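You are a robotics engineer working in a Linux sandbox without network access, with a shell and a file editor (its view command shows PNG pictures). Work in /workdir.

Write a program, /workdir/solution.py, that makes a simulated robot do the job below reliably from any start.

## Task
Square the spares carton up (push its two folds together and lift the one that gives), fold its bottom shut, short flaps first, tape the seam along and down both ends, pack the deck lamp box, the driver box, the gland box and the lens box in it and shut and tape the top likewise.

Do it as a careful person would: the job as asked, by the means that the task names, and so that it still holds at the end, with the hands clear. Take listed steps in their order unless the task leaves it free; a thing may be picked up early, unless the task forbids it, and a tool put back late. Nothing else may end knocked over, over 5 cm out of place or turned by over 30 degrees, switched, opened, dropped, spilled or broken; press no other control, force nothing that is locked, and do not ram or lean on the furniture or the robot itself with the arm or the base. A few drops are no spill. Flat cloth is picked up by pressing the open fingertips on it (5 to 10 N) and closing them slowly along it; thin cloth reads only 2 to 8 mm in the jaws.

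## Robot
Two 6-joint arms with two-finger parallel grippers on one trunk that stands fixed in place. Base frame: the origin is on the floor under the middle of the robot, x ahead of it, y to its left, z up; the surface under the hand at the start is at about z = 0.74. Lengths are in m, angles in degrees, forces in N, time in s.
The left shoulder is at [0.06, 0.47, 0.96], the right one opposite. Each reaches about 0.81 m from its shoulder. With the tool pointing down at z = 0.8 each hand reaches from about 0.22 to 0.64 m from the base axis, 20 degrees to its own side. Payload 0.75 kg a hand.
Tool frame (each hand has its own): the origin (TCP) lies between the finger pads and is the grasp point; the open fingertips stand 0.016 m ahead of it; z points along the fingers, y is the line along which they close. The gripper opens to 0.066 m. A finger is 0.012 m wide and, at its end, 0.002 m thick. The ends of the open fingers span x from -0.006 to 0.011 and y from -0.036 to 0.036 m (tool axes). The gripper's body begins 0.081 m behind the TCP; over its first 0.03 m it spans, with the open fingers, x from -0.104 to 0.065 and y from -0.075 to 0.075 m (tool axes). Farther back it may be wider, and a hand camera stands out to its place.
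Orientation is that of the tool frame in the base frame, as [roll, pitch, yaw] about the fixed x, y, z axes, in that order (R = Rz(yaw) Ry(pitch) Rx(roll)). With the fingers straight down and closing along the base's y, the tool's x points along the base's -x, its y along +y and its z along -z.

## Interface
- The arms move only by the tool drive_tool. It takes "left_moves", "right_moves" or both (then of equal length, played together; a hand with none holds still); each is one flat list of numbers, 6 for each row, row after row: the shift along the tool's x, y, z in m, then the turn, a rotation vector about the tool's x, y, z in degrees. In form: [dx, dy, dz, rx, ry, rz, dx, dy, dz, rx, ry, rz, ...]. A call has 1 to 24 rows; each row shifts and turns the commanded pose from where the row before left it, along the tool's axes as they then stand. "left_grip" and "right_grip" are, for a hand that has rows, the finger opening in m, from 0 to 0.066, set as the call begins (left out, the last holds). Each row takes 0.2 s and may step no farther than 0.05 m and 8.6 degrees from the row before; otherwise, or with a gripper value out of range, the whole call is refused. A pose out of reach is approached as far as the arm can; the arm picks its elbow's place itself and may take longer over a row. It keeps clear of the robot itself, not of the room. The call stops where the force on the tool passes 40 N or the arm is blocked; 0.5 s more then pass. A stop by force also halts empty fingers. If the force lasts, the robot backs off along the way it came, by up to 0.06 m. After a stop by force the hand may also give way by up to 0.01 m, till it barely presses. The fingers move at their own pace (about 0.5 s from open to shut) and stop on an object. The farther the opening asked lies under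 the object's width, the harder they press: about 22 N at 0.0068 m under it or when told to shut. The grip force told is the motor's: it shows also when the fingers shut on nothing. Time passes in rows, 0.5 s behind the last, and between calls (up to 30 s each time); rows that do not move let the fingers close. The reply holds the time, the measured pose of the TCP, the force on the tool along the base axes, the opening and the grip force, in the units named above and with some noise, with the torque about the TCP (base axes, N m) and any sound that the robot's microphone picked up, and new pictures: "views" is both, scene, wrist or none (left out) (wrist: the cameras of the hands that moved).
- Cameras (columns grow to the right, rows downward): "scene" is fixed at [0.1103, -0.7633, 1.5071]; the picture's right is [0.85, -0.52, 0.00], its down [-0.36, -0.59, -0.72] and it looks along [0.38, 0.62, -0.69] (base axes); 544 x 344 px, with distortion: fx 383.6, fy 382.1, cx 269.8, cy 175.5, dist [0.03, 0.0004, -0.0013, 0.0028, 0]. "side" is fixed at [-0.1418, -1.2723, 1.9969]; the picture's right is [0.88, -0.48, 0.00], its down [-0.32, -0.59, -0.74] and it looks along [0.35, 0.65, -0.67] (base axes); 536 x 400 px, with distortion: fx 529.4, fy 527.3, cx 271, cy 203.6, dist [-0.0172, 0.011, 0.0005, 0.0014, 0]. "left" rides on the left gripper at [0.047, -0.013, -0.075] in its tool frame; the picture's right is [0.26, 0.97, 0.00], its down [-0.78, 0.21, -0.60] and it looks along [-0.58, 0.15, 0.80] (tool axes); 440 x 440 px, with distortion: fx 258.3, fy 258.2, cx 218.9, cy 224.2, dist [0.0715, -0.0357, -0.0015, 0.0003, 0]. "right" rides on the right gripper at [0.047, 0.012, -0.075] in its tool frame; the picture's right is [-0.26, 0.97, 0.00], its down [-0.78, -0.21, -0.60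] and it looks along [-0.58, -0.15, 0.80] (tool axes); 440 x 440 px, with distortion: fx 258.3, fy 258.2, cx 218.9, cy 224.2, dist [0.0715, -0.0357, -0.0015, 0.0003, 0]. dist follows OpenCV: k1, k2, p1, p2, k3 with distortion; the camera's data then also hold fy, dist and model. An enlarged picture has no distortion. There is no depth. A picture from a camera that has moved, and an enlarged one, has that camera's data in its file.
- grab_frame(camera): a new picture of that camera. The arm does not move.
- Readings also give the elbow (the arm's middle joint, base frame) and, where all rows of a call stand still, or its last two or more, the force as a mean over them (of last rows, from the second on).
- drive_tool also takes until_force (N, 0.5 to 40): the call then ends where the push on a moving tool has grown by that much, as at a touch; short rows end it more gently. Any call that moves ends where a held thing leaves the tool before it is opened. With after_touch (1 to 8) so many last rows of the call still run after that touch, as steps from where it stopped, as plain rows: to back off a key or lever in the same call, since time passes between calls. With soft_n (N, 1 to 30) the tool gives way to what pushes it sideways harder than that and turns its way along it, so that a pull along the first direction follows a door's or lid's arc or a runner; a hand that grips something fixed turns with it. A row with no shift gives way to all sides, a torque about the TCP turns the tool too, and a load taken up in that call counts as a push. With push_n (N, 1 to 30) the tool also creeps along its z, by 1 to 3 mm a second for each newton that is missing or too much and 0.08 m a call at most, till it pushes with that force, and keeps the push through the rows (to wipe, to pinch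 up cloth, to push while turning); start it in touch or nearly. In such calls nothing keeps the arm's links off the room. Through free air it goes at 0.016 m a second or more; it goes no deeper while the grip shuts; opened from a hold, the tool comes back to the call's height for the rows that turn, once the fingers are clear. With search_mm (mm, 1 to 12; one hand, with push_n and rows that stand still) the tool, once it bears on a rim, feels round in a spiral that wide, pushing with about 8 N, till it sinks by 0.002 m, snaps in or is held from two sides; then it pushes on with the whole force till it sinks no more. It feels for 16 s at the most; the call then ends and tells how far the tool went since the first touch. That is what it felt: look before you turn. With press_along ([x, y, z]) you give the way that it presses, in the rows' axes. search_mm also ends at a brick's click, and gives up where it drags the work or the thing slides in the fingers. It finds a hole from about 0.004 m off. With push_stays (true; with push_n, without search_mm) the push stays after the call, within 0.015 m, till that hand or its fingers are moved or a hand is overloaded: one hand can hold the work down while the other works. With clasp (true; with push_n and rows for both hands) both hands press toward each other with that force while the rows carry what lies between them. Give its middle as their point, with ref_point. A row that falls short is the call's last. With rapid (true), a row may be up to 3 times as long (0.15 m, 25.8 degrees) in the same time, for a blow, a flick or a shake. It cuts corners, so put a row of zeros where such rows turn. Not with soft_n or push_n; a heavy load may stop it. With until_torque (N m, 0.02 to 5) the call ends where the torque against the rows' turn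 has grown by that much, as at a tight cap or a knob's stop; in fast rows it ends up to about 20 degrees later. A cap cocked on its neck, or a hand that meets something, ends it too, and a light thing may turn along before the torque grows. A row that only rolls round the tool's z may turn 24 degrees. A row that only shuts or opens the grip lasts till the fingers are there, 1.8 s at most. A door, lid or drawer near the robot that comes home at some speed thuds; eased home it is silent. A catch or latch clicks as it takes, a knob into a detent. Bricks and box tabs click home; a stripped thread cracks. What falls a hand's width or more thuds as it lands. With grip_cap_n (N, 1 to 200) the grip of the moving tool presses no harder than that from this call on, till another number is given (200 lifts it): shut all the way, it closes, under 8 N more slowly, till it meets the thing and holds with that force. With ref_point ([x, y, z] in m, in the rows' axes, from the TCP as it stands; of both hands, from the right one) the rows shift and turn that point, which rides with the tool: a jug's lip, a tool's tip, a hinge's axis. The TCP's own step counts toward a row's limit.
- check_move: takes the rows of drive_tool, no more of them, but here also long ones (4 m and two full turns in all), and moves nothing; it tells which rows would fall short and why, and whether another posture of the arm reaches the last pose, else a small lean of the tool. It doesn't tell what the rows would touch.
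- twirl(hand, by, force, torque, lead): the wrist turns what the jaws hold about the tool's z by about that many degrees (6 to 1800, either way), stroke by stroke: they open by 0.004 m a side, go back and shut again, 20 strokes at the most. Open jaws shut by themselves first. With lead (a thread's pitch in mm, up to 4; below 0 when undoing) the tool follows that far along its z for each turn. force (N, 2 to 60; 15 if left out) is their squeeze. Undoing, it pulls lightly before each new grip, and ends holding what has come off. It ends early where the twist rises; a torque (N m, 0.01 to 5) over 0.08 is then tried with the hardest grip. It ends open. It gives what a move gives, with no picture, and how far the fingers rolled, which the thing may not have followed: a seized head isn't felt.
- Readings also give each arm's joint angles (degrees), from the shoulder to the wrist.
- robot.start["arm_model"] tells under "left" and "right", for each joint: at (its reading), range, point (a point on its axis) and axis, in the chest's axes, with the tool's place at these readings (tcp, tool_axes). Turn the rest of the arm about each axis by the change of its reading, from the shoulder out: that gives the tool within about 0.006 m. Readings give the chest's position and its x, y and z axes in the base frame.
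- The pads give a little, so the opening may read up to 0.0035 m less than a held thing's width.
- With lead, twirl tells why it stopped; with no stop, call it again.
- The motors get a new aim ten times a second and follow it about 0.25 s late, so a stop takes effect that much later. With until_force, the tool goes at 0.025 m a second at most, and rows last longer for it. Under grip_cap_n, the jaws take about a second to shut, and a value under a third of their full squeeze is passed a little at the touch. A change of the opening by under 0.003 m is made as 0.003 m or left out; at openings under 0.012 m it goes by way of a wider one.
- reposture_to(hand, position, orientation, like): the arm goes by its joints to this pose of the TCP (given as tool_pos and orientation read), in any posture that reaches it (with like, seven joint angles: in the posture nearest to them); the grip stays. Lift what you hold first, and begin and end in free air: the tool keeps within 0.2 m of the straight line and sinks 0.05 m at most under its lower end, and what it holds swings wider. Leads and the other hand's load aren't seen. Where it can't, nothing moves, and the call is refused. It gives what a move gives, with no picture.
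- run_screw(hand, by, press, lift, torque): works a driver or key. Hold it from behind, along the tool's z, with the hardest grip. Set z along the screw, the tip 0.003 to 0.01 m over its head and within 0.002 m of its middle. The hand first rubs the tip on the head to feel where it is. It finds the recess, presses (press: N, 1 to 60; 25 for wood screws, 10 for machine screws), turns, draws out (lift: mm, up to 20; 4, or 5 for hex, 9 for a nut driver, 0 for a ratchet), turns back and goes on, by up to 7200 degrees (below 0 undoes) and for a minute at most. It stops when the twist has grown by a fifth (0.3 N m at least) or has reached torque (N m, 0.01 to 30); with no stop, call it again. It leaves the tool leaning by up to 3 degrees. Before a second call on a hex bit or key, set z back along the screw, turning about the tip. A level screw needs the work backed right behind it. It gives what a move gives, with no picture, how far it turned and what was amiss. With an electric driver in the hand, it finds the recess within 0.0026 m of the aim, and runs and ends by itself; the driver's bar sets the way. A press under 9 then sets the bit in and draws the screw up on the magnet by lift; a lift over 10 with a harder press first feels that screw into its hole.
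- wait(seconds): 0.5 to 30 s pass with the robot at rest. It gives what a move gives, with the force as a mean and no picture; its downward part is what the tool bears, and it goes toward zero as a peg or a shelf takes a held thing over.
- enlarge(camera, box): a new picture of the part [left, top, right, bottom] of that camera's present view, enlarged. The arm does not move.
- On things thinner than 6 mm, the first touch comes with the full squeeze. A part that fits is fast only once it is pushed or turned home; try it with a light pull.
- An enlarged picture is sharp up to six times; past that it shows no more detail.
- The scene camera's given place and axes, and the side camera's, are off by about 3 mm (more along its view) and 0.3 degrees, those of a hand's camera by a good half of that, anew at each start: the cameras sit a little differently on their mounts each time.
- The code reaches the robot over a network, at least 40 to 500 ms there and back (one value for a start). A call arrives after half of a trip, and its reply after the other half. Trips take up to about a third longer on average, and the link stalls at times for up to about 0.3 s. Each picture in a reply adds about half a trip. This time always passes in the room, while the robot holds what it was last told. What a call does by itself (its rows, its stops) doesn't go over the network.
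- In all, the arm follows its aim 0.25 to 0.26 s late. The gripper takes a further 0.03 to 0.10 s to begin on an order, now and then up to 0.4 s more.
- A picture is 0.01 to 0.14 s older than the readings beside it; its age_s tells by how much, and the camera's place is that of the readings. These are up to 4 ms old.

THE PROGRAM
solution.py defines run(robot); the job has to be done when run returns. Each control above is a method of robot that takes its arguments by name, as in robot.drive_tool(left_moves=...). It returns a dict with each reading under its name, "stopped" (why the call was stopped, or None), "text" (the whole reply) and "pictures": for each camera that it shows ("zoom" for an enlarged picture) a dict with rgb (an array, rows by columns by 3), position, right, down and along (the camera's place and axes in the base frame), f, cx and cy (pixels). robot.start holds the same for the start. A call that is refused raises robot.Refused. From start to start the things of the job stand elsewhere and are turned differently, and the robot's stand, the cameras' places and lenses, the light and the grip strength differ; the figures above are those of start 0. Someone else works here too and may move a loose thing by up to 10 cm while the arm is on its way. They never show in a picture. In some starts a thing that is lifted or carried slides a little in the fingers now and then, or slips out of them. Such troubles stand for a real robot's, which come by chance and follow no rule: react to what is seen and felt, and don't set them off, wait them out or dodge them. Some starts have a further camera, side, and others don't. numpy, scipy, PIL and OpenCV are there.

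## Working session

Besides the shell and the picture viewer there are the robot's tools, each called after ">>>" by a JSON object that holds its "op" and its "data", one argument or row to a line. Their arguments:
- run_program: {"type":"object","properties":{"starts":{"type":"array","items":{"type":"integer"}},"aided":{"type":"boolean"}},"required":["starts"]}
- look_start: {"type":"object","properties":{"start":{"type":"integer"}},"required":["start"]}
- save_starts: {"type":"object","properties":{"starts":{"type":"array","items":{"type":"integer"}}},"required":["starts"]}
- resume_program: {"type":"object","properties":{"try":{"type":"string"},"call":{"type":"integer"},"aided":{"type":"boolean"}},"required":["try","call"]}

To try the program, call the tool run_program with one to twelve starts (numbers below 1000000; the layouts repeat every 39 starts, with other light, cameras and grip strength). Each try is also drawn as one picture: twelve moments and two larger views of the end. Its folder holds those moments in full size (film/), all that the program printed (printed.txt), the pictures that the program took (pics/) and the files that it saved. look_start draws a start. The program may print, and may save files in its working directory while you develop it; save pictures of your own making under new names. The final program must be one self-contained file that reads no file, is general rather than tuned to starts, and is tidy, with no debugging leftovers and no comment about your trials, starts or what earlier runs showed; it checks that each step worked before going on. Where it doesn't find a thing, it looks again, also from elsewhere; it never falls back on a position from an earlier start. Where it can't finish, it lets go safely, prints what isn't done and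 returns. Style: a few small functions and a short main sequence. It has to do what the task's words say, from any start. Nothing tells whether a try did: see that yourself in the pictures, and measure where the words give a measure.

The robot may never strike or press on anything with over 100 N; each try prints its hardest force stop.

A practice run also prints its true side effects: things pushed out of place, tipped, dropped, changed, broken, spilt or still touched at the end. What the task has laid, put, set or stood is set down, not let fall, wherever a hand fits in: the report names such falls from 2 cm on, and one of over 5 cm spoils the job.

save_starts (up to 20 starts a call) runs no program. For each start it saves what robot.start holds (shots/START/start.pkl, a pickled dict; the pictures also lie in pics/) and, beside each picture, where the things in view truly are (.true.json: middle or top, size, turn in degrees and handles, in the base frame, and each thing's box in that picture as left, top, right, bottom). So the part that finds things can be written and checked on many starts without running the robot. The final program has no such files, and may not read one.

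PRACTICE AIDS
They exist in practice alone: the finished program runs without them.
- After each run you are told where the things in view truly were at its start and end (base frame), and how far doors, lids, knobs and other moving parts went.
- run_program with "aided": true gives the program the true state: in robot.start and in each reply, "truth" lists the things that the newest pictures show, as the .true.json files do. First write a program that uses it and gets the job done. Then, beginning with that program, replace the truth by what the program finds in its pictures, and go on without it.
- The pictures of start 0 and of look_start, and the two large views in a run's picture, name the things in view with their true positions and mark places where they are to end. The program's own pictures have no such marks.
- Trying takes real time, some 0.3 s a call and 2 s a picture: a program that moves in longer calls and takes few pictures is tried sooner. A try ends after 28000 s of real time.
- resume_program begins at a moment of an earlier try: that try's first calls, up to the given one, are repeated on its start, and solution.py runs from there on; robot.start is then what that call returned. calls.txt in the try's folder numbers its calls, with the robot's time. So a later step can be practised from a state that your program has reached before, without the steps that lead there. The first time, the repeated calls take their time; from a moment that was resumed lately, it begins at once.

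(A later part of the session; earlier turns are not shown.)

```bash
cd /workdir; cat dev/steps.py
```

```text
# ------------------------------------------------------------------- steps

def for_both(path_of):
    return {hand: path_of(hand) for hand in HANDS}


def part(paths, start, end=None):
    return {hand: path[start:end] for hand, path in paths.items()}


def first_reached(hand, paths):
    """The first of the paths that the arm follows with room to spare, else the one that comes nearest to that."""
    return max(paths, key=lambda path: min(0, best_posture(hand, path)[0] - 4,
                                           *[1000 * (REACH - stretch(hand, pose)) - 8 for pose in path]))


def hover(grasp):
    return moved(grasp, 0.03 * Z - 0.08 * grasp[1][:, 2])


def close_in(rig, hand, place, spot, grasps_at, lift):
    """Put the open fingers round a thing, after a look from just above; gives the grasp."""
    grasps = grasps_at(place)
    for _ in range(3):
        if not grasps:
            break
        aimed = grasps[0]
        rig.travel(**{hand: [hover(aimed), up(aimed, 0.05), aimed, up(aimed, lift)]})
        open_fingers(rig, hand)
        place = spot(rig.look(hand), place)
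        grasps = [] if place is None else grasps_at(place)
        for grasp in grasps:
            if steps_between(aimed, grasp, 0.02, 15) == 1:
                rig.move(**{hand: [up(grasp, 0.05), grasp]}, step=0.025)
                rig.settle(**{hand: grasp})
                return grasp
    raise Failed("a thing is no longer where it was seen")


def drag_flat(rig, flat, place):
    """Press on the flat carton and slide it to the place; to turn it too, both hands have to reach it."""
    def path(hand, along, across):
        count = int(max(norm((flat.place - place) / (0.04, 0.04, 7)), 1)) + 2
        return [tips(c.at(along, across, 0.01), aim(c.az - 90 + 62 * MIRROR[hand], 74))
                for c in (flat.toward(place, share) for share in np.linspace(0, 1, count))]

    options = [{hand: path(hand, along, across) for hand, along in points.items()} for points in (
        {"left": 0.05, "right": -0.17}, {"right": -0.06}) for across in (0, 0.04, -0.04, 0.08)]
    paths = next((paths for paths in options if all(within_reach(hand, [up(path[0], 0.1), *path])
                                                    for hand, path in paths.items())), options[4])
    if "left" not in paths:
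        rig.go_home("left")
    rig.travel(**{hand: [up(path[0], 0.1), *path] for hand, path in paths.items()})
    rig.move(**{hand: up(path[0], 0.03) for hand, path in paths.items()})
    rig.bear(**paths)
    rig.shift(**dict.fromkeys(paths, 0.1 * Z))


def fold_hook(flat, angle, ahead, down, lean=28):
    """Right fingertip at the flat carton's free fold, once that is lifted by the angle."""
    across = np.clip(0.318 - flat.at(-0.262, 0, 0)[0], -0.02, 0.035)
    point = flat.at(ahead - 0.112 - 0.15 * cos(angle), across, 0.15 * sin(angle) + 0.002 - down)
    axes = spin(-flat.along * lean) @ aim(flat.az, 88, -45)
    return tips(point + 0.033 * axes[:, 1] * np.sign(axes[:, 1] @ flat.along) + 0.006 * axes[:, 0], axes)


def square_up(rig, flat):
    """The left hand backs one fold; the right pushes the other toward it, lifts it and bends it past square."""
    def backing(el, back=0.0, height=0.0):
        return tips(flat.at(0.111 + back, 0, height), aim(flat.az + 180, el))

    opened = 90 + flat.shear
    low = {"left": backing(72, 0.024), "right": fold_hook(flat, opened, -0.021, 0.002)}
    rig.travel(left=[up(low["left"], 0.1), low["left"]],
               right=[up(low["right"], 0.1), low["right"], fold_hook(flat, 90, 0, 0, 12), fold_hook(flat, 135, 0, 0, 12)])
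    rig.move(**for_both(lambda hand: up(low[hand], 0.03)))
    rig.bear(**for_both(lambda hand: [low[hand]]))
    left, right = (rig.at(hand)[0][2] - low[hand][0][2] + 0.001 for hand in HANDS)

    def hooks(*rows):
        return [up(fold_hook(flat, max(angle, opened), *row), right) for angle, *row in rows]

    rig.move(left=up(low["left"], left), right=up(low["right"], right))
    rig.move(left=backing(72, 0, left), step=0.01, right=hooks(
        (0, 0, 0.002), *[(angle, ahead, 0.002) for angle, ahead in (
            (0, 0.018), (7, 0.018), (15, 0.015), (20, 0.013), (30, 0.01), (40, 0.008), (50, 0.007))]))
    rig.move(left=[backing(el, 0, left + 0.001 * i) for i, el in enumerate((62, 54, 48, 45), 1)], step=0.01,
             right=hooks((60, 0.006, 0.002, 24), (70, 0.005, 0.005, 18), (80, 0.004, 0.01, 12), (88, 0.002, 0.016, 12)))
    rig.move(left=[moved(rig.goal("left"), out * flat.along + rise * Z) for out, rise in ((0.03, 0.01), (0.13, 0.15))])
    rig.move(right=hooks(*[(angle, 0.002, 0.016, 12) for angle in (100, 110, 120, 130, 135)]), step=0.01, rest=15)
    rig.move(right=hooks(*[(angle, 0, 0.008, 12) for angle in (125, 115, 105, 95)],
                         (85, 0, -0.01, 12), (80, 0, -0.06, 12)), step=0.01)


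# For each stance, across and upward: where the hands clasp, and how far the carton reaches from its middle.
CLASP_POINT = ((0, 0.09), (0, 0.128), (-0.02, 0.09))
EXTENT = (((-0.127, 0.127), (-0.077, 0.077)), ((-0.077, 0.077), (-0.127, 0.053)), ((-0.127, 0.053), (-0.077, 0.077)))


def tumble(rig, carton, place):
    """Clasp the end walls, lift the carton, roll it forward by a quarter turn and set it down at the place."""
    offset = vec(*CLASP_POINT[carton.stance]) - (0, MIDDLE_HEIGHT[carton.stance])
    corners = list(itertools.product(*EXTENT[carton.stance]))

    def pose(hand, twist, share, gap, lift=0.0, steeper=0):
        c, angle = carton.toward(place, share), 90 * share
        roll = np.array([[cos(angle), sin(angle)], [-sin(angle), cos(angle)]])
        across, height = roll @ offset - (0, min(roll[1] @ corner for corner in corners))
        axes = aim(min(c.az, 106) + 180, 12) if hand == "left" else spin(c.along * (angle - twist)) @ aim(c.az, 12 + steeper)
        return tips(c.at(END[hand] * gap / 2, across, height + lift), axes)

    rows = ((0, 0.4, 0.12, 13), (0, 0.28, 0.015), (0, 0.24), (0, 0.211),
            *[(share, 0.211, 0.025) for share in np.linspace(0, 1, 7)], (1, 0.211), (1, 0.29), (1, 0.4, 0.12, 13))
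    paths = for_both(lambda hand: first_reached(hand, [[pose(hand, twist, *row) for row in rows] for twist in (55, 45, 35)]))
    rig.travel(**paths)
    rig.move(**part(paths, 1, 3), grips={"left": 0, "right": OPEN})
    rig.move(**part(paths, 3, 4), step=0.007)
    rig.move(**part(paths, 4, 11), step=0.02, turn=5)
    rig.move(**part(paths, 11, 13), step=0.01)
    rig.move(**part(paths, 13))


def slide(rig, carton, place):
    """Pinch both upright short flaps and slide the carton to the place."""
    def path(hand, lean):
        way = [tips(c.at(END[hand] * 0.121, 0, c.rim + 0.044), spin(-c.across * END[hand] * lean) @ aim(c.az - 90, 90))
               for c in (carton.toward(place, share) for share in np.linspace(0, 1, 5))]
        return [up(way[0], 0.07), *way, up(way[-1], 0.07)]

    paths = for_both(lambda hand: first_reached(hand, [path(hand, lean) for lean in (12, 18, 24)]))
    rig.travel(**paths)
    rig.move(**part(paths, 1, 2), grips=for_both(lambda hand: OPEN), step=0.02)
    rig.grip(left=0, right=0)
    rig.move(**part(paths, 2, 6), step=0.015, turn=4)
    rig.grip(left=OPEN, right=OPEN)
    rig.move(**part(paths, 6))


def slide_by_corners(rig, carton, place):
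    """Set the open fingers astride two opposite corners and slide the carton to the place."""
    def pose(hand, share, gap=0.0, lift=0.0):
        c, end = carton.toward(place, share), END[hand]
        corner = c.at(end * 0.1145, end * 0.0775, c.rim - 0.045 + lift)
        return tips(corner + end * (gap * heading(c.az - 45) - OPEN / 2 * heading(c.az - 60)), aim(c.az + 60 + 90 * end, 41))

    paths = for_both(lambda hand: [pose(hand, 0, 0.03, 0.14), pose(hand, 0, 0.025),
                                   *[pose(hand, share) for share in np.linspace(0, 1, 5)],
                                   pose(hand, 1, 0.025), pose(hand, 1, 0.03, 0.14)])
    rig.travel(**paths)
    rig.move(**part(paths, 1, 2), grips=for_both(lambda hand: OPEN), step=0.025)
    rig.move(**part(paths, 2, 8), step=0.008, turn=3)
    rig.move(**part(paths, 8))


def on_flap(hinge, inward, angle, radius, off):
    """A point off the outside of a flap that is folded inward by the angle."""
    return hinge + radius * (Z * cos(angle) + inward * sin(angle)) + off * (Z * sin(angle) - inward * cos(angle))


def fold_short_flaps(rig, carton):
    """Bend both short flaps well past flat, so that they stay down when they spring back."""
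    def pose(hand, angle, el, radius=0.042, off=0.005):
        inward = -END[hand] * carton.along
        return tips(on_flap(carton.at(END[hand] * 0.112, 0, carton.rim - 0.004), inward, angle, radius, off),
                    aim(azimuth(inward), el, 55))

    def path(hand, steepest):
        rows = ((0, 50, 0.055, 0.03), (0, 50, 0.055), (25, 50, 0.052), (50, 55, 0.048), (75, 62, 0.045), (100, 68),
                (120, 74), (135, 82), (148, 88), (110, 74), (85, 70), (80, 58, 0.042, 0.125))
        return [up(pose(hand, 0, 50, 0.055, 0.035), 0.06),
                *[pose(hand, angle, min(el, steepest), *point) for angle, el, *point in rows]]

    paths = for_both(lambda hand: first_reached(hand, [path(hand, steepest) for steepest in (88, 83, 78, 73)]))
    rig.travel(**paths)
    rig.move(**part(paths, 1, 2), grips=for_both(lambda hand: 0))
    rig.move(**part(paths, 2, 8), step=0.01, turn=4)
    rig.push_along(**part(paths, 8, 10))
    rig.call("wait", seconds=10)
    rig.move(**part(paths, 10, 12), step=0.012, turn=4)
    rig.move(**part(paths, 12))
    return True


def fold_long_flap(rig, carton, hand):
    """Fold the long flap on the hand's side flat; it springs back half way. Tells whether it was felt there.
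    The other hand backs the carton under the rim; an empty one, lest it tip, low on its flap while that stands."""
    def pose(hand, radius, angle, off=0.007):
        hinge = carton.at(0, END[hand] * 0.076, carton.rim)
        return tips(on_flap(hinge, -END[hand] * carton.across, angle, radius, off),
                    aim(carton.az + 150 + angle / 9, 33 + angle / 8, 90) if hand == "left" else aim(carton.az - 35, 55, 90))

    other, angles = HANDS[hand == "left"], dict(zip(HANDS, carton.flaps[2:]))
    radius, backing = (0.055, 0.032) if angles[other] < 12 and carton.stance == BOTTOM_UP else (0.046, -0.011)
    first = max(angles[hand] - 12, 0)
    push, back = partial(pose, hand, radius), partial(pose, other, backing, 0)
    paths = {hand: [up(push(first, 0.03), 0.06 * cos(first)), push(first, 0.022),
                    *map(push, np.linspace(first, 96, 9)), push(70), push(45), up(push(30, 0.027), 0.06)],
             other: [up(back(0.03), 0.08), back(0.022), *[back()] * 11, up(back(0.03), 0.08)]}
    rig.travel(**paths)
    rig.move(**part(paths, 1, 2), grips=for_both(lambda hand: 0))
    rig.push_along(**part(paths, 2, 11))
    rig.call("wait", seconds=8)
    borne = rig.strain(hand).max() > 0.7
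    rig.move(**part(paths, 11, 13), step=0.012)
    rig.move(**part(paths, 13))
    return borne


# ---------------------------------------------------------------- tape gun

GUN_MIDDLE, GUN_MASS, GUN_SQUEEZE, GUN_SAG = vec(0.02, 0, 0), 0.43, 24, 0.012
WALL, LEG, HANDLE_HOLDS = 0.126, 0.046, (0.03, 0.005, -0.035)


class Roller:
    """The roller of the held tape gun. Its rows give its place along the seam, its height over the top,
    and how the handle leans ahead and aside."""

    def __init__(self, rig, carton, grasp):
        self.rig, self.carton, self.grasp, self.row = rig, carton, grasp, vec(-0.17, 0.035, -40, 0)

    def pose(self, row):
        c, (along, height, lean, aside) = self.carton, row
        axes = spin(c.along * aside) @ spin(-c.across * lean) @ np.column_stack([-Z, -c.along, -c.across])
        point = c.at(along, GUN_SAG * max(sin(lean), 0), c.rim + 0.002 + height)
        return point + axes @ (self.grasp[0] - ROLLER), axes @ self.grasp[1]

    def path(self, *rows):
        return [self.pose(row) for a, b in zip((self.row, *rows), rows)
                for row in np.linspace(a, b, int(abs(b[2] - a[2]) / 8) + 2)[1:]]

    def go(self, *rows, step=0.008):
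        """Follow the rows; tells whether tape was heard to come off the roll."""
        self.rig.heard = ""
        self.rig.move(right=self.path(*rows), step=step, turn=4.5)
        self.row = vec(*rows[-1])
        return "rip" in self.rig.heard

    def nudge(self, along=0.0, height=0.0):
        return self.go(self.row + (along, height, 0, 0))

    def point(self):
        (point, axes), (at, turn) = self.rig.at("right"), self.grasp
        return point + axes @ turn.T @ (ROLLER - at)

    def place(self):
        """Where the roller is by the readings: along the seam, and over the top."""
        way = self.point() - self.carton.at(0, 0, self.carton.rim + 0.002)
        return way @ self.carton.along, way[2]

    def centre(self):
        """Tilt the gun till the left camera shows the roller in line with the seam."""
        for _ in range(4):
            self.go(self.row)
            off, (at, turn) = off_seam(self.rig.look("left"), self.carton, self.point()), self.grasp
            if abs(off) < 0.005:
                return
            self.grasp = at, spin(-Y * np.degrees(off / (ROLLER - at)[0])) @ turn
        raise Failed("the roller couldn't be lined up with the seam")


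def on_gun(place):
    """The grasp on the handle; a little askew where it would roll the wrist to its end."""
    point = vec(*place[:2], GUN_HEIGHT) + spin(Z * place[2]) @ GUN_GRASP[0]
    out = azimuth(point - SHOULDER["right"])
    turn = wrap(place[2] - out)
    return point, spin(Z * (out + np.copysign(max(abs(turn), 13), turn + 4))) @ GUN_GRASP[1]


def lifted(grasp):
    """High over the grasp, and no farther out than the arm reaches there."""
    out = (grasp[0] - SHOULDER["right"]) * (1, 1, 0)
    return moved(grasp, 0.3 * Z - unit(out) * max(norm(out) - 0.43, 0))


def take_gun(rig, place, homes):
    """Pick the gun up by its handle; it is to go back to where it was first taken from."""
    grasp = close_in(rig, "right", place, spot_gun, lambda place: [on_gun(place)], 0.15)
    homes.append(grasp)
    rig.grip(right=0, squeeze=GUN_SQUEEZE)
    if not 0.019 < rig.width("right") < 0.027:
        raise Failed("the fingers missed the tape gun's handle")
    arm = rig.arms["right"]
    arm.load, arm.taken_from = (GUN_MASS, GUN_GRASP[1].T @ (GUN_MIDDLE - GUN_GRASP[0])), homes[0]
    rig.move(right=up(grasp, 0.15), step=0.015)
    rig.move(right=lifted(grasp), step=0.025)


def laying_way(nose, az, length, roll, on_edge):
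    """Poses that put a hanging gun down, nose first: on a side if it stood on edge, else turned over."""
    rows = (((25, 25), (38, 38), (52, 52), (65, 65)) if on_edge
            else ((18, 50), (30, 50), (42, 50), (52, 50), (66, 35), (78, 15), (90, 0)))
    way = [(nose + length * (Z * cos(angle) - heading(az) * sin(angle)) + 0.027 * sin(angle) * Z,
            spin(heading(az - 90) * lean) @ aim(az + 180, 90, roll)) for angle, lean in rows]
    return [up(way[0], 0.06), *way]


def fetching_way(middle, axes, home, failures):
    """Poses that grasp a fallen gun by its handle's end, lift it till it hangs, and lay it down at home.
    After each failure the grasp is nearer to the roll."""
    ahead, on_edge = azimuth(axes[:, 0]), abs(axes[2, 2]) < 0.7
    nose = vec(*home[0][:2], TABLE) + 0.195 * home[1] @ GUN_GRASP[1][0]
    for aside, el, back, turn, roll, twist in itertools.product(
            (0, 20, -20), (90, 108, 70, 55), HANDLE_HOLDS[failures % 3:], (0, 30), (0, 180), (90, -90) if on_edge else [0]):
        point = middle - back * axes[:, 0] - 0.015 * Z
        grasp = tips(vec(*point[:2], max(point[2], TABLE + 0.006)), spin(heading(ahead) * aside) @ aim(ahead, el, roll))
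        way = [up(grasp, 0.12), grasp, up(grasp, 0.1), (vec(*lifted(grasp)[0][:2], TABLE + 0.33), aim(ahead, 90, roll)),
               *laying_way(nose, azimuth(nose - home[0]) + turn, 0.242 + back, roll + twist, on_edge)]
        if within_reach("right", way):
            return way
    raise Failed("the fallen tape gun is out of reach")


def fetch_gun(rig, home, failures):
    way = fetching_way(*find_handle(rig), home, failures)
    rig.travel(right=way)
    rig.move(right=way[1], step=0.02)
    rig.settle(right=way[1])
    rig.grip(right=0, squeeze=GUN_SQUEEZE)
    for poses, share in ((way[2:3], 0.5), (way[3:6], 1), (way[6:], 0.5)):
        if not 0.018 < rig.width("right") < 0.042:
            raise Failed("the tape gun's handle isn't in the fingers")
        rig.arms["right"].load = (share * GUN_MASS, vec(0, 0, 0))
        with suppress(Failed):
            rig.move(right=poses, step=0.015, turn=5)
    rig.release("right")
    rig.move(right=moved(way[-1], 0.05 * Z - 0.06 * way[-1][1][:, 2]), step=0.02)
    return True


def carrying(az, pitch=10):
    """Joint angles that hold the right hand high, its jaws pointing upward by the pitch."""
    return vec(az, -25, 125, 0, -10 - pitch, 0)


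def right_the_gun(rig, carton):
    """Point the jaws upward till the drooping gun has sunk square to them, and bring it to the carton."""
    roller, pitch = Roller(rig, carton, GUN_GRASP), 58
    for _ in range(3):
        rig.swing("right", carrying(0, pitch))
        rig.call("wait", seconds=1.5)
        rig.reposture("right", *roller.path(roller.row, (-WALL, -LEG, -65, 6), (0, 0, 0, 0), (WALL, 0, 78, 15)))
        roller.grasp = see_held_gun(rig, carton)
        droop = np.degrees(np.arcsin(roller.grasp[1][0, 2]))
        if droop < 4:
            return roller
        pitch = min(pitch + droop + 5, 88)
    raise Failed("the tape gun sits askew in the hand")


def return_gun(rig):
    """Lay the gun back, a little short of its place: it droops, and slides ahead as it settles."""
    pose, q = rig.arms["right"].taken_from, rig.arms["right"].q
    pose = moved(pose, -0.008 * pose[1] @ GUN_GRASP[1][0])
    if q[4] < 0:
        way = [*np.linspace(q, carrying(q[0] * 0.75), 12), *np.linspace(carrying(q[0] * 0.75), carrying(0), 8)]
        rig.move(right=[forward("right", each) for each in way], step=0.03)
    rig.reposture("right", lifted(pose), up(pose, 0.16), pose)
    rig.move(right=up(pose, 0.16), step=0.03)
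    with suppress(Failed):
        rig.move(right=up(pose, 0.002), step=0.01)
        rig.arms["right"].load = NO_LOAD
        rig.move(right=pose)
    rig.release("right")
    rig.move(right=up(pose, 0.15))


def hold_flaps(rig, carton):
    """Press both long flaps flat with the open left fingers, either side of the gap between them."""
    across = FLAP / 2 * (sin(carton.flaps[3]) - sin(carton.flaps[2]))
    path = [tips(carton.at(0.01, share * across, carton.rim + height), aim(carton.az + 180, 45))
            for share, height in ((1, 0.1), (1, 0.065), (1, 0.035), (0, -0.03))]
    rig.travel(left=path)
    rig.move(left=path[1], grips={"left": OPEN})
    rig.settle(left=path[1])
    rig.move(left=path[2:], step=0.008)
    if not 0.026 < rig.at("left")[0][2] - path[-1][0][2] < 0.046:
        raise Failed("the flaps don't lie flat")


def hold_aside(rig, carton):
    """Move the left hand's hold off the seam, out of the roller's way."""
    points = [carton.at(along, across, carton.rim + height)
              for along, across, height in ((0.07, 0.07, 0.04), (0.04, 0.058, 0.02), (0.04, 0.058, -0.03))]
    path = first_reached("left", [[tips(point, aim(carton.az + turn, 38)) for point in points] for turn in range(118, 136, 3)])
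    rig.shift(left=0.07 * Z)
    rig.move(left=path[:2], grips={"left": 0})
    rig.move(left=path[2], step=0.01)


def tape_first_end(roller):
    """Push the roller against the near end till the tape takes, roll it up the wall and onto the top."""
    lean = -62 if roller.carton.stance == UPRIGHT else -70
    roller.go((-WALL - 0.02, -LEG, lean, 6), step=0.02)
    stuck = any(roller.nudge(push) for push in (0.019, *[0.003] * 9))
    along, onto = roller.row[0] + 0.003, np.clip(roller.place()[0] + WALL, 0, 0.012) - 0.102
    if not (roller.go((along, -LEG, lean, 6), (along + 0.001, -0.025, -70, 6), (along + 0.002, 0, -70, 6),
                      (-0.112, 0.022, -65, 0), (-0.11, 0.022, 0, 0), (onto, 0.02, 0, 0)) or stuck):
        raise Failed("the tape didn't take")


def tape_along(roller, to):
    """Bear down on the roller and run it along the seam; should it sink, it has dropped off the edge."""
    for _ in range(8):
        along, height = roller.row[0], roller.place()[1]
        missing = 0.013 - (height - roller.row[1])
        if height < -0.016:
            roller.go((along, 0.02, 0, 0), (along + 0.012, 0.02, 0, 0))
        elif missing > 0.002:
            roller.nudge(height=-min(missing, 0.013))
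        else:
            roller.go((to, roller.row[1], 0, 0))
            return
    raise Failed("the roller didn't meet the top")


def tape_second_end(rig, roller):
    """Push the roller against the far end: the gun turns in the jaws, so that it runs down the wall. Then cut."""
    shut = rig.width("right")
    roller.go((0.1, 0.011, 10, 0), (0.108, 0.011, 65, 0), (0.13, 0.005, 78, 8), (0.136, -0.013, 78, 15), (0.106, -0.013, 78, 15))
    while roller.row[0] > 0.07 and rig.width("right") < shut + 0.0034:
        roller.nudge(-0.006)
    roller.grasp, roller.row = (roller.grasp[0], spin(Z * 15) @ roller.grasp[1]), vec(WALL + 0.01, -LEG, 60, 15)
    roller.go((0.16, -0.035, 55, 5), (0.2, -0.035, 35, -5), (0.25, -0.03, 15, -5), (0.19, 0.03, 5, 0), step=0.012)


def lay_tape(rig, carton):
    roller = right_the_gun(rig, carton)
    hold_flaps(rig, carton)
    roller.centre()
    tape_first_end(roller)
    roller.centre()
    tape_along(roller, -0.05)
    hold_aside(rig, carton)
    tape_along(roller, 0.03)
    tape_along(roller, 0.098)
    tape_second_end(rig, roller)
    return_gun(rig)
    rig.shift(left=0.1 * Z + 0.06 * carton.along)


# ------------------------------------------------------------------- boxes

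PACKING_EL, FLOOR, EASY_SPOT = 65, 0.008, vec(0.42, 0.15)
# In the carton: each box's place along and across, and how far along it first pushes the one before it.
PACKING = {"deck lamp box": (0.026, -0.038, 0), "driver box": (-0.035, 0.019, 0),
           "gland box": (0.032, 0.027, -0.074), "lens box": (-0.033, 0.017, 0)}


def box_grasps(name, place, els=(90, 80, 70, 60, 50), ahead=0.0, height=0.012):
    """The grasps across the box that the left arm reaches, the best first."""
    options = []
    for el, turn in itertools.product(els, range(0, 360, 90 if name == "deck lamp box" else 180)):
        az = place[2] + turn
        grasp = tips(vec(*place[:2], TABLE + height) + ahead * heading(az), aim(az, el))
        if within_reach("left", [hover(grasp), up(grasp, 0.05), grasp]):
            options.append((abs(wrap(az - azimuth(grasp[0] - SHOULDER["left"]))) / 20 - el, grasp))
    return [grasp for _, grasp in sorted(options, key=lambda o: o[0])]


def packing_grasps(name, place):
    """The grasps for packing; none where the hand would come too near the carton."""
    els = [PACKING_EL] if place[1] > PARKING_Y - 0.05 else []
    return box_grasps(name, place, els, 0.036 - abs(PACKING[name][1]), BOXES[name][2] - 0.011)


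def surely_reached(grasps_at, name, place):
    """Whether the box can be grasped, even if a closer look shows it a little elsewhere."""
    out = azimuth(place - SHOULDER["left"])
    return all(grasps_at(name, place + 0.018 * heading(out + turn)) for turn in (0, 90, 180, 270))


def take_box(rig, name, place, grasps_at, lift):
    grasp = close_in(rig, "left", place, partial(spot_box, name), partial(grasps_at, name), lift)
    rig.grip(left=0)
    if not -0.005 < rig.width("left") - BOXES[name][1] < 0.004:
        raise Failed(f"the fingers missed the {name}")
    rig.arms["left"].taken_from = grasp
    rig.move(left=up(grasp, lift))
    return grasp


def set_box_down(rig, pose):
    rig.travel(left=[up(pose, max(rig.goal("left")[0][2] - pose[0][2], 0.08)), pose])
    rig.move(left=[up(pose, 0.015), up(pose, 0.001)], step=0.015)
    rig.release("left")
    rig.move(left=up(pose, 0.1))


def drag_box(rig, name, place):
    """Press on a box that the left hand can't get round, and slide it toward a spot where it can."""
    way = vec(*(EASY_SPOT - place[:2]), 0)
    start = vec(*place[:2], TABLE + BOXES[name][2]) - 0.005 * unit(way)
    points = [start + share * way * min(1, 0.14 / norm(way)) for share in np.linspace(0, 1, 5)]
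    for el, hand, inward in itertools.product((70, 60, 50, 44, 38), HANDS, (False, True)):
        path = [tips(point, aim(190 if inward else azimuth(point - SHOULDER[hand]), el)) for point in points]
        path = [up(path[0], 0.08), up(path[0], 0.025), *path, up(path[-1], 0.09)]
        if within_reach(hand, path):
            rig.travel(**{hand: path})
            rig.move(**{hand: path[1]}, step=0.02, grips={hand: 0.018})
            rig.bear(**{hand: path[2:-1]})
            rig.move(**{hand: path[-1]})
            return rig.go_home("right")
    raise Failed(f"the {name} is out of reach")


def park(rig, name, boxes, places):
    """Stand the box out of the carton's way, by the left arm; gives its new place."""
    if not surely_reached(box_grasps, name, boxes[name]):
        return drag_box(rig, name, boxes[name])
    grasp = take_box(rig, name, boxes[name], box_grasps, 0.08)
    x = max(places.parking, key=lambda x: min([0.08] + [norm((x, PARKING_Y) - place[:2])
                                                        for other, place in boxes.items() if other != name]))
    el = np.degrees(np.arcsin(min(-grasp[1][2, 2], 1)))
    set_box_down(rig, tips(vec(x, PARKING_Y, TABLE + 0.012), aim(-90, el)))
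    return vec(x, PARKING_Y, 90)


def pack(rig, name, place, carton):
    """Set the box down in the carton, clear of where the short flaps will be bent in.
    One that doesn't go down to the floor is laid on the others."""
    along, across, push = PACKING[name]
    side, height = np.sign(across), max(FLOOR + BOXES[name][2] - 0.011, 0.028)

    def pose(lift, shift=0.0):
        return tips(carton.at(along + shift, side * 0.036, height + lift), aim(carton.az - 90 * side, PACKING_EL))

    way = [drawn_in("left", pose(0.19, max(-along, 0))), pose(0.05), pose(0.011), pose(0.011, push), pose(0.011), pose(0.002)]
    take_box(rig, name, place, packing_grasps, 0.2)
    rig.travel(left=way)
    rig.move(left=way[1], step=0.025)
    with suppress(Failed):
        rig.move(left=way[2:], step=0.01)
    shift = 0.014 - along if rig.at("left")[0][2] > way[-1][0][2] + 0.013 else 0
    if shift:
        rig.move(left=[pose(0.06), pose(0.06, shift), pose(0.036, shift)], step=0.012)
    rig.release("left", BOXES[name][1] + 0.008)
    rig.move(left=drawn_in("left", pose(0.18, shift)), step=0.025)
    return True
```

```bash
cd /workdir; for s in 1088 1084 1127 1079 4 9 11 14 17 22 24; do echo "== $s"; grep -E "taped#|Failed|round |Traceback" runs/098_start$s/log.txt | cut -c1-160 | tr '\n' ';'; echo; done
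```

```text
== 1088
  round 1 0;  taped#289 True [1. 1. 1.];  round 3 0;  taped#552 False [1.   0.12 0.  ];  taped#627 False [1.   0.12 0.  ];  round 3 1;  taped#702 False [1. 1. 0.];  taped#816 False [1. 1. 0.];  round 3 2;  taped#891 False [1.  1.  0.5];File "solution.py", line 1981, in s File "solution.py", line 1763, in tape <run_path>.Failed: the seam couldn't be taped ;
== 1084
  round 1 0;  taped#292 True [1. 1. 1.];  round 3 0;  taped#549 True [1. 1. 1.];
== 1127
  round 1 0;  taped#290 True [1. 1. 1.];  round 3 0;  taped#551 True [1. 1. 1.];
== 1079
  round 1 0;  taped#288 True [1. 1. 1.];  round 3 0;  taped#551 True [1. 1. 1.];
== 4
  round 1 0;  taped#285 True [1. 1. 1.];  round 3 0;  taped#541 True [1. 1. 1.];
== 9
  round 1 0;  taped#283 True [1. 1. 1.];  round 3 0;  taped#541 True [1. 1. 1.];
== 11
  round 1 0;  taped#291 True [1. 1. 1.];  round 3 0;  taped#543 True [1. 1. 1.];
== 14
  round 1 0;  taped#315 True [1. 1. 1.];  taped#581 False [0.48 0.   0.  ];  round 3 0;  taped#651 True [1. 1. 1.];
== 17
  round 1 0;  taped#419 True [1. 1. 1.];  round 3 0;  taped#768 True [1. 1. 1.];
== 22
  round 1 0;  taped#290 True [1. 1. 1.];  round 3 0;  taped#553 True [1. 1. 1.];
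== 24
  round 1 0;  taped#286 True [1. 1. 1.];  round 3 0;  taped#547 True [1. 1. 1.];
```

```bash
cd /workdir; cat dev/job.py; grep -n "def taped" -A45 dev/find.py; grep -n "def tape_shares\|def off_seam" -A30 dev/find.py | head -120
```

```text
# ----------------------------------------------------------------- the job

def draw_back(rig):
    """Loosen the empty hands, and take both back and up."""
    for hand in HANDS:
        if not rig.holds(hand):
            rig.release(hand, min(rig.width(hand) + 0.012, OPEN))
    for hand in HANDS:
        point, axes = rig.at(hand)
        with suppress(Failed):
            if point[2] < 1.05:
                back = (point - 0.03 * axes[:, 2], axes)
                rig.move(**{hand: [drawn_in(hand, up(back, height)) for height in (0, 0.15)]}, step=0.02)


def clear_hands(rig):
    """Draw the hands back, and put what they still hold where it was taken from."""
    for _ in range(3):
        draw_back(rig)
        with suppress(Failed):
            if rig.holds("left"):
                set_box_down(rig, rig.arms["left"].taken_from)
            if rig.holds("right"):
                return_gun(rig)
            return
    raise Failed("what a hand holds couldn't be put back")


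def tried(rig, step, *arguments):
    """What the step gives; None, and the hands clear, if it broke off."""
    try:
        return step(rig, *arguments)
    except Failed as trouble:
        print(f"Broke off: {trouble}.")
        clear_hands(rig)
        return None


def park_boxes(rig, places):
    """Clear the table's middle; the boxes are looked for anew after any trouble, and at the end."""
    for _ in range(10):
        boxes = find_boxes(rig, BOXES)
        waiting = [name for name in boxes if boxes[name][1] < PARKING_Y - 0.035]
        if not waiting:
            return
        for name in sorted(waiting, key=lambda name: (not surely_reached(box_grasps, name, boxes[name]), -boxes[name][1])):
            boxes[name] = tried(rig, park, name, boxes, places)
            if boxes[name] is None:
                break
    raise Failed("the boxes couldn't be put aside")


def open_up(rig, flat, place):
    carton = flat
    for _ in range(8):
        if carton.shear < -75:
            carton = flat = see_flat(rig, flat)
            if not flat.near(place, (0.014, 0.025, 7)):
                tried(rig, drag_flat, flat, place)
                flat = Carton(LYING, *place, -90)
                continue
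        tried(rig, square_up, carton)
        carton = see_carton(rig, *[Carton(LYING, *carton.place, shear) for shear in (0, -40, -70, -86)])
        if abs(carton.shear) < 12:
            return carton
    raise Failed("the carton couldn't be squared up")


def turn_over(rig, carton, *places):
    """Give the carton a quarter turn for each place."""
    first = carton.stance
    for _ in range(len(places) + 3):
        place = places[carton.stance - first]
        tried(rig, tumble, carton, place)
        carton = see_carton(rig, Carton(carton.stance + 1, *place), carton)
        if carton.stance == first + len(places):
            return carton
    raise Failed("the carton couldn't be turned over")


def bring(rig, carton, place, slack=1):
    """Slide the carton to the place; each try aims off by what the last one missed."""
    goal, close = place, vec(0.012, 0.02, 3)
    for tries in range(6):
        if carton.near(place, (slack + tries / 6) * close):
            return carton
        tried(rig, slide if max(carton.flaps[:2]) < 20 else slide_by_corners, carton, goal)
        carton = see_carton(rig, Carton(carton.stance, *goal, 0, *carton.flaps), carton)
        goal = place + np.clip(goal - carton.place, -1.5 * close, 1.5 * close)
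    raise Failed("the carton couldn't be slid into place")


def fold_shut(rig, carton, place):
    """Fold the short flaps, then the long ones, till those lean in far enough for one hand to hold them both."""
    for tries in range(8):
        *short, far, near = carton.flaps
        if min(far, near) > 42 - tries:
            return bring(rig, carton, place, 1.6)
        carton = bring(rig, carton, place, 2 if max(short) > 20 else 1)
        if min(short) < 65 and max(far, near) < 20:
            angles = (88, 0) if tried(rig, fold_short_flaps, carton) else (40, 0)
            expected = [carton.folded(angle, far, near) for angle in angles]
        elif near <= 42 - tries:
            angles = (50, near) if tried(rig, fold_long_flap, carton, "right") else (near, 25, 50)
            expected = [carton.folded(88, far, angle) for angle in angles]
        else:
            angles = (50, far) if tried(rig, fold_long_flap, carton, "left") else (far, 25, 50)
            expected = [carton.folded(88, angle, near) for angle in angles]
        carton = see_carton(rig, *expected)
    raise Failed("the flaps couldn't be folded shut")


def hold_gun(rig, homes):
    """Take the gun up; one that has fallen badly is first fetched home and turned onto its side plate."""
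    misses = failures = 0
    for _ in range(10):
        place = find_gun(rig)
        if homes and (place is None or misses > 1):
            misses, failures = 0, 0 if tried(rig, fetch_gun, homes[0], failures) else failures + 1
        elif place is not None:
            tried(rig, take_gun, place, homes)
            misses += 1
        if rig.holds("right"):
            return
    raise Failed("the tape gun couldn't be picked up")


def tidy_gun(rig, homes):
    """See that the gun lies where it was found."""
    for _ in range(4):
        place = find_gun(rig)
        if place is not None and steps_between(on_gun(place), homes[0], 0.022, 13) == 1:
            return
        hold_gun(rig, homes)
        tried(rig, return_gun)
    raise Failed("the tape gun couldn't be put back")


def tape(rig, carton, place):
    homes = []
    for _ in range(5):
        hold_gun(rig, homes)
        tried(rig, lay_tape, carton)
        tidy_gun(rig, homes)
        carton = see_carton(rig, carton.folded(88, 90, 90), carton.folded(88, 48, 48))
        if is_taped(rig, carton):
            return carton
        carton = fold_shut(rig, carton, place)
    raise Failed("the seam couldn't be taped")


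def pack_box(rig, name, waiting, carton, places):
    """Pack a box, if it is found on the table. One that lies badly for that is first stood by the left arm,
    and one that was missed twice is drawn clear of its neighbours, with the carton out of the way."""
    misses = 0
    for _ in range(9):
        rig.go_home("right")
        place = find_boxes(rig, [name], carton).get(name)
        if place is None:
            break
        ready = misses < 2 and surely_reached(packing_grasps, name, place)
        carton = bring(rig, carton, *((places.packing, 1.3) if ready else (places.taping, 2)))
        rig.go_home("right")
        if ready:
            packed, carton = tried(rig, pack, name, place, carton), see_carton(rig, carton)
            if packed:
                break
        elif misses < 2:
            tried(rig, park, name, {name: place} | find_boxes(rig, waiting, carton), places)
        else:
            tried(rig, drag_box, name, place)
        misses = misses + 1 if ready else 0
    return carton


def pack_boxes(rig, carton, places):
    missing = list(BOXES)
    for _ in range(3):
        for i, name in enumerate(missing):
            carton = pack_box(rig, name, missing[i:], carton, places)
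        rig.go_home("right")
        inside = boxes_inside(rig, carton)
        missing = [name for name in BOXES if name not in inside]
        if not missing:
            return carton
    raise Failed(f"the {' and the '.join(missing)} couldn't be packed")
213:def off_seam(view, carton, roller):
214-    """How far aside of the seam the view shows the tape on the roller, whose place is roughly known."""
215-    def band(image, points, half, margin, reach):
216-        steps = np.arange(-reach - half - margin, reach + half + margin + 1) / 1000
217-        profile = np.nanmean(view.sample(image, points[:, None] + steps[:, None] * carton.across), 0)
218-        scores = np.convolve(profile, np.pad(np.full(2 * half + 1, 1 / (2 * half + 1)), margin, constant_values=-0.5 / margin), "valid")
219-        return (scores.argmax() - reach) / 1000, scores.max()
220-
221-    seam, dark = band(-np.log(view.rgb[..., 0]), np.linspace(*[carton.at(along, 0, carton.rim + 0.002) for along in (-0.06, 0)], 12), 1, 4, 14)
222-    brown = np.clip(view.tint / 0.3 - 0.8, 0, 1) * (np.abs(view.hue + 0.2) < 0.6)
223-    tape, clear = band(brown, roller + np.outer(np.linspace(0, 0.04, 20), Z), 24, 8, 36)
224-    view.scores = seam, dark, tape, clear  # DEV
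225-    if not clear > 0.25:
226-        raise Failed("the tape gun's roller wasn't seen")
227-    return (roller - carton.at(0, 0, 0)) @ carton.across + tape - seam * (dark > 0.25)
228-
229-
230-def see_flat(rig, flat):
231-    for views in views_from_both_sides(rig, flat.at(-0.075, 0, 0.05)):
232-        place, quality = best_fit(views, [view.card() for view in views], flat_model,
233-                                  [flat.place - (0, 0, 90), spot_flat(views)], vec(0.03, 0.03, 10))
234-        if quality > 0.75:
235-            return Carton(LYING, *place + (0, 0, 90), -90)
236-    raise Failed("the flat carton wasn't found")
237-
238-
239-def see_carton(rig, *expected):
240-    """The carton as it is, given what it may be like, the likeliest first. Its flaps are freed last."""
241-    def fitted(guess):
242-        def model(values):
243-            return Carton(guess.stance, *values).model()
```

```bash
cd /workdir; sed -n '/taped#289/,/taped#552/p' runs/098_start1088/log.txt | grep -v "heard: rip" | sed -n '/lay_tape/,$p' | sed 's/| bbf.*c\[/c[/' | cut -c1-200; echo; echo 1084;  sed -n '/taped#292/,/taped#549/p' runs/098_start1084/log.txt | grep -v "heard: rip" | sed -n '/lay_tape/,$p' | sed 's/| bbf.*c\[/c[/' | cut -c1-200
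```

```text
 >#491 t868 lay_tape
  held#498 [-45,-18,-4] el103 q0.65 true [-44,-12,-9] el101 [-2,-2,-2] w21.9
   g#503 -170/35 [-174,5,36] l-38 y2 t-1 low135 e [0,-1,-1] F [-2,0,-2] w21.9  c[0.407,-0.096,0.792]
  off#504 4 seam -1/0.40 tape 4/0.79 true [-174,6,36] -1
  round 3 0
   g#505 -146/-46 [-148,6,-45] l-61 y3 t6 low6 e [2,-1,-1] F [1,-1,0] w21.9  c[0.407,-0.096,0.792]
   g#506 -127/-46 [-132,7,-45] l-60 y2 t5 low6 e [0,0,-1] F [-2,2,-10] w21.9  c[0.407,-0.096,0.792]
   g#507 -124/-46 [-129,6,-43] l-61 y2 t5 low7 e [0,-1,-1] F [-2,3,-10] w21.9  c[0.407,-0.096,0.792]
   g#508 -121/-46 [-127,7,-43] l-61 y2 t5 low7 e [-1,0,0] F [-2,2,-10] w21.9  c[0.407,-0.096,0.792]
   g#509 -118/-46 [-127,9,-44] l-60 y3 t5 low8 e [-4,-1,1] F [-4,2,-10] w21.9  c[0.407,-0.096,0.792]
   g#510 -115/-46 [-127,9,-45] l-60 y3 t5 low8 e [-6,-1,2] F [-5,2,-9] w21.9  c[0.407,-0.096,0.792]
   g#511 -112/-46 [-127,12,-46] l-60 y4 t5 low7 e [-9,-1,2] F [-6,1,-9] w21.9  rip c[0.407,-0.096,0.792]
   g#513 -98/20 [-102,17,20] l1 y1 t-5 low178 e [-1,1,-2] F [-1,-3,-2] w21.9  c[0.407,-0.096,0.792]
   g#514 -98/20 [-102,18,20] l1 y0 t-5 low178 e [0,1,-1] F [-2,-4,-3] w21.9  c[0.407,-0.096,0.792]
  off#515 17 seam -1/0.43 tape 16/0.71 true [-102,18,20] -5
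   g#516 -98/20 [-101,2,20] l1 y-0 t-0 low180 e [2,2,-2] F [-1,1,-9] w21.9  c[0.407,-0.096,0.792]
  off#517 3 seam -1/0.43 tape 1/0.80 true [-99,1,20] 0
   g#518 -98/7 [-98,4,11] l0 y0 t-1 low171 e [1,1,3] F [1,1,3] w21.9  snap, rip c[0.407,-0.096,0.792]
   g#519 -98/-3 [-97,4,12] l-0 y1 t-1 low171 e [1,1,12] F [-1,1,9] w21.9  c[0.407,-0.096,0.792]
   g#520 -50/-3 [-52,3,11] l-1 y1 t-0 low170 e [-2,2,11] F [-3,-2,7] w21.9  rip c[0.407,-0.096,0.792]
   g#524 30/-3 [29,3,11] l-1 y0 t1 low170 e [-1,2,11] F [-3,-4,6] w21.9  rip, rip c[0.407,-0.096,0.792]
   g#525 98/-3 [97,3,12] l-1 y1 t1 low169 e [-2,1,10] F [-3,-3,6] w21.9  rip, rip c[0.407,-0.096,0.792]
   g#528 106/-13 [125,17,-45] l66 y-3 t15 low98 e [5,-3,1] F [8,3,-7] w24.3  c[0.407,-0.096,0.792]
   g#529 100/-13 [125,17,-49] l64 y-4 t15 low95 e [7,-4,2] F [9,3,-7] w25.0  c[0.407,-0.096,0.792]
   g#530 94/-13 [126,15,-57] l61 y-4 t15 low91 e [8,-4,3] F [10,3,-8] w25.8  snap, rip, snap, rip c[0.407,-0.096,0.792]
   g#532 190/30 [163,19,27] l12 y-1 t-3 low195 e [1,0,-2] F [5,3,-7] w23.8  snap c[0.407,-0.096,0.792]
  ends heard: snap
  nudges -127/-46, -124/-46, -121/-46, -118/-46, -115/-46, -112/-46r, -98/7r, -98/-3, 100/-13 w25.0, 94/-13r w25.8 | across 5 6 7 6 7 9 12 17 18 2 4 3 17 15 19
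  gun#545  [527,-628] 10 q0.89 err [9,0] -0
  carton#549 3 [349,-138] 120.0 [88 88 90 90] q0.89 err [6,-1] -0.4 | bbf 90 btf 90 fbf 90 ftf 90 lbf 90 ltf 90 rbf 90 rtf 90 rw 88
  taped#552 False [1.   0.12 0.  ]

1084
 >#485 t1073 lay_tape
  held#491 [-47,-18,-7] el106 q0.39 true [-45,-10,-1] el105 [-4,-11,-3] w21.8
   g#496 -170/35 [-173,8,38] l-39 y1 t-1 low136 e [-1,0,-1] F [-1,1,0] w21.8  c[0.383,-0.11,0.792]
  off#497 8 seam -2/0.34 tape 6/0.79 true [-173,8,38] -1
   g#498 -170/35 [-171,-1,38] l-39 y0 t1 low135 e [0,0,-2] F [1,-1,-10] w21.8  c[0.383,-0.11,0.792]
  off#499 0 seam -2/0.33 tape -1/0.79 true [-171,-1,38] 1
  round 3 0
   g#500 -146/-46 [-148,-1,-44] l-61 y-0 t7 low6 e [1,-1,0] F [0,-1,0] w21.8  c[0.383,-0.11,0.792]
   g#501 -127/-46 [-131,1,-45] l-60 y-0 t6 low6 e [0,1,0] F [-2,3,-1] w21.8  c[0.383,-0.11,0.792]
   g#502 -124/-46 [-127,3,-43] l-61 y0 t7 low6 e [-1,0,-1] F [-2,2,-2] w21.8  c[0.383,-0.11,0.792]
   g#503 -121/-46 [-127,4,-45] l-60 y1 t7 low6 e [-3,0,-1] F [-4,2,-2] w21.8  c[0.383,-0.11,0.792]
   g#504 -118/-46 [-126,2,-45] l-60 y0 t6 low6 e [-6,0,0] F [-6,3,-2] w21.8  c[0.383,-0.11,0.792]
   g#505 -115/-46 [-127,2,-47] l-60 y1 t6 low6 e [-8,-1,0] F [-7,3,-3] w21.8  rip c[0.383,-0.11,0.792]
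   g#508 -100/20 [-104,12,22] l1 y1 t-3 low181 e [0,0,-1] F [-3,-4,-1] w21.8  rip c[0.383,-0.11,0.792]
   g#509 -100/20 [-103,12,22] l1 y0 t-3 low181 e [1,0,-1] F [-2,-4,-2] w21.8  c[0.383,-0.11,0.792]
  off#510 11 seam -2/0.32 tape 9/0.78 true [-103,12,21] -3
   g#511 -100/20 [-103,-1,20] l1 y0 t1 low181 e [1,0,-2] F [-1,0,-10] w21.8  c[0.383,-0.11,0.792]
  off#512 0 seam -2/0.32 tape -2/0.76 true [-103,-1,20] 1
   g#513 -100/7 [-101,2,11] l1 y0 t0 low171 e [1,0,2] F [0,0,1] w21.8  c[0.383,-0.11,0.792]
   g#514 -100/-4 [-95,1,11] l-1 y0 t-0 low170 e [1,0,12] F [-2,1,9] w21.8  rip c[0.383,-0.11,0.792]
   g#515 -50/-4 [-46,3,11] l-1 y-0 t-0 low169 e [0,0,11] F [-3,-2,8] w21.8  rip c[0.383,-0.11,0.792]
   g#519 30/-4 [34,2,11] l-1 y0 t1 low168 e [1,1,10] F [-4,-2,5] w21.8  rip, rip c[0.383,-0.11,0.792]
   g#520 30/-7 [36,1,11] l-2 y0 t1 low168 e [1,0,12] F [-3,0,7] w21.8  c[0.383,-0.11,0.792]
   g#521 98/-7 [102,0,11] l-2 y1 t1 low168 e [0,0,11] F [-4,-2,6] w21.8  rip, rip c[0.383,-0.11,0.792]
   g#524 106/-13 [125,11,-32] l69 y-2 t16 low106 e [8,-4,4] F [12,3,-7] w23.4  rip rip c[0.383,-0.11,0.792]
   g#525 100/-13 [125,8,-41] l66 y-3 t16 low101 e [9,-5,4] F [12,3,-7] w24.1  rip c[0.383,-0.11,0.792]
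   g#526 94/-13 [124,7,-49] l63 y-3 t16 low96 e [9,-4,3] F [12,3,-8] w25.1  c[0.383,-0.11,0.792]
   g#527 88/-13 [123,5,-57] l60 y-3 t16 low93 e [8,-5,5] F [12,3,-8] w26.4  snap, rip c[0.383,-0.11,0.792]
   g#529 190/30 [177,16,30] l8 y-1 t-2 low196 e [1,1,-1] F [5,3,-7] w25.1  snap c[0.383,-0.11,0.792]
  ends heard: snap
  nudges -127/-46, -124/-46, -121/-46, -118/-46, -115/-46r, -100/7, -100/-4r, 30/-7, 100/-13r w24.1, 94/-13 w25.1, 88/-13r w26.4 | across 8 -1 1 3 4 2 12 -1 2 1 3 2 1 0 11 8 7 5 16
  gun#542  [415,-616] -2 q0.91 err [1,-4] -1
  carton#546 3 [313,-150] 115.3 [88 88 90 90] q0.89 err [-1,-3] -0.5 | bbf 90 btf 90 fbf 90 ftf 90 lbf 90 ltf 90 rbf 90 rtf 90 rw 88
  taped#549 True [1. 1. 1.]
```

```bash
cd /workdir; grep -n "def is_taped" -B32 -A22 dev/find.py; ls runs/098_start1088 runs/098_start1088/pics | head -40; cat /tmp/h.py | head -40
```

```text
242-        def model(values):
243-            return Carton(guess.stance, *values).model()
244-
245-        spread = vec(0.03, 0.03, 10, 12 if guess.stance == LYING else 2, 0.3, 0.3, 0.3, 0.3)
246-        values, _ = best_fit(views, images, model, [vec(*place, guess.shear, *guess.flaps) for place in (guess.place, rough)],
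247-                             spread, SPANS[:-1], 0.75)
248-        values, quality = best_fit(views, images, model, [values], vec(*spread[:4], 6, 6, 12, 12), SPANS[-3:])
249-        return Carton(guess.stance, *values), quality
250-
251-    for views in views_from_both_sides(rig, expected[0].at(0, 0, 0.1)):
252-        images = [view.card() for view in views]
253-        rough = find_patch(*plan(views, images, 0.08, 0.01), (0.25, 0.19), np.arange(-40, 41, 10) + expected[0].az)
254-        carton, quality = max(enumerate(map(fitted, expected)), key=lambda f: f[1][1] - 0.03 * f[0])[1]
255-        if quality > 0.65:
256-            return carton
257-    raise Failed("the carton wasn't found")
258-
259-
260-def boxes_inside(rig, carton):
261-    """The boxes whose colours show inside the open carton."""
262-    floor = face_points(panel(carton.at(-0.09, -0.06, 0.035), 0.18 * carton.along, 0.12 * carton.across), 40)
263-    found = set()
264-    for az, el in ((-60, 88), (-20, 82), (-80, 80)):
265-        view, = look_at(rig, carton.at(0, 0, 0.03), 0.44, left=(az, el))
266-        shares = {name: np.nanmean(view.sample(view.colour(*colour), floor)) for name, colour in COLOURS.items()}
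267-        rig.shares = shares  # DEV
268-        found |= {name for name, share in shares.items() if share > 0.012}
269-        if len(found) == len(BOXES):
270-            break
271-    return found
272-
273-
274:def is_taped(rig, carton):
275-    """Whether tape lies along the shut seam and down both ends."""
276-    def share(views, places):
277-        def looks(view, across):
278-            points = np.array([carton.at(along, across, carton.rim + height) for along, height in places])
279-            return np.array([view.sample(layer, points) for layer in (view.tint, np.log(view.rgb[..., 0]))])
280-
281-        change = [looks(view, 0) - (looks(view, 0.05) + looks(view, -0.05)) / 2 for view in views]
282-        return np.mean(np.any([(np.abs(tint) > 0.18) | (light > 0.13) for tint, light in change], 0))
283-
284-    carton = carton.folded(88, 90, 90)
285-    views = look_at(rig, carton.at(0, 0, carton.rim), 0.44, left=(carton.az - 180, 45), right=(carton.az - 10, 45))
286-    fit(views, [view.card() for view in views], lambda place: carton.toward(place, 1).model(), carton.place, vec(0.003, 0.003, 1))
287-    shares = [share(views, [(along, 0.002) for along in np.linspace(-0.1, 0.1, 21)])]
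288-    shares += [share([view], [(END[view.hand] * 0.115, -depth) for depth in np.linspace(0.008, 0.034, 8)]) for view in views]
289-    rig.shares = shares  # DEV
290-    return min(shares) > 0.8
runs/098_start1088:
calls.txt
film
film.png
hist.pkl
log.txt
look004.pkl
look006.pkl
look008.pkl
look010.pkl
look012.pkl
look014.pkl
look016.pkl
look019.pkl
look021.pkl
look023.pkl
look025.pkl
look027.pkl
look029.pkl
look032.pkl
look034.pkl
look036.pkl
look045.pkl
look056.pkl
look082.pkl
look084.pkl
look086.pkl
look095.pkl
look097.pkl
look099.pkl
look101.pkl
look102.pkl
look119.pkl
look120.pkl
look138.pkl
look139.pkl
look151.pkl
look152.pkl
look160.pkl
look161.pkl
import sys,pickle,numpy as np
exec(open('/workdir/dev/lab.py').read())
H=pickle.load(open('/workdir/runs/'+sys.argv[1]+'/hist.pkl','rb'))
a,b=int(sys.argv[2]),int(sys.argv[3]); I=lambda v,s=1:str(np.round(np.array(v)*s).astype(int).tolist()).replace(' ','')
last=None
for e in H:
    if a<=e['n']<=b and e['n']!=last:
        last=e['n']; o=[]
        for h in e['used']:
            A=e['arms'][h]; p=corrected(h,e['q'][h],A['errors'],(np.array(e[h]),np.eye(3)))[0]
            o.append('%s%s e%s F%s'%(h[0].upper(),I(p,1e3),I(p-A['goal'][0],1e3),I(e['F'][h][:3])))
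        for n in sys.argv[4:]:
            for k,t in e['T'].items():
                if k.startswith(n): o.append('%s%s%s'%(''.join(w[0] for w in k.split()),I(t['centre'],1e3),' %.0f'%t['now'] if 'now' in t else ' y%d t%d'%(t['yaw'],t['tilt'])))
        print(e['n'],'%.0f'%e['t'],*o)
```

```bash
cd /workdir; cat dev/looks.py; ls runs/098_start1088 | grep -E "look(55|70|89|88)"; cat /tmp/ut.py
```

```text
import sys,pickle,glob,cv2,numpy as np
exec(open('/workdir/dev/lab.py').read().replace("import sys,pickle,json,glob","import json"))
d=sys.argv[1]; d=sorted(glob.glob('/workdir/runs/*'))[-1] if d=='-' else '/workdir/runs/'+d
fs=sorted(glob.glob(d+'/look*.pkl'))
if len(sys.argv)==2: print([(f[-7:-4],pickle.load(open(f,'rb'))['cam'][0]) for f in fs]); sys.exit()
sheet([pickle.load(open(d+'/look%03d.pkl'%int(n),'rb'))['pic']['rgb'][:,:,::-1].copy() for n in sys.argv[4:]],int(sys.argv[2]),float(sys.argv[3]))
look551.pkl
look552.pkl
look554.pkl
look556.pkl
look701.pkl
look702.pkl
look704.pkl
look706.pkl
look884.pkl
look887.pkl
look888.pkl
look890.pkl
look891.pkl
exec(open('/tmp/ub.py').read())
# tape sheet: for each run the two check pictures of bottom and top (last checks), cropped round the carton
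def checks(run):
    N=nums(run); P=[n for n in N if n+1 in N and n-3 in N and n-2 in N and n-1 not in N and n>200]; return P
ims=[]
for run in sys.argv[2:]:
    run='%s_start%s'%(sys.argv[1],run); P=checks(run); print(run,P)
    for n in (P[:1]+P[-1:]):
        for k in (n,n+1):
            v,d=load(run,k); im=np.ascontiguousarray(d['rgb'][:,:,::-1]); x=110 if k==n else 130
            im=im[140:340,x-10:x+210].copy(); cv2.putText(im,'%s/%d'%(run[9:],k),(3,14),0,0.45,(0,255,255),1); ims.append(im)
grid(ims,8,1)
```

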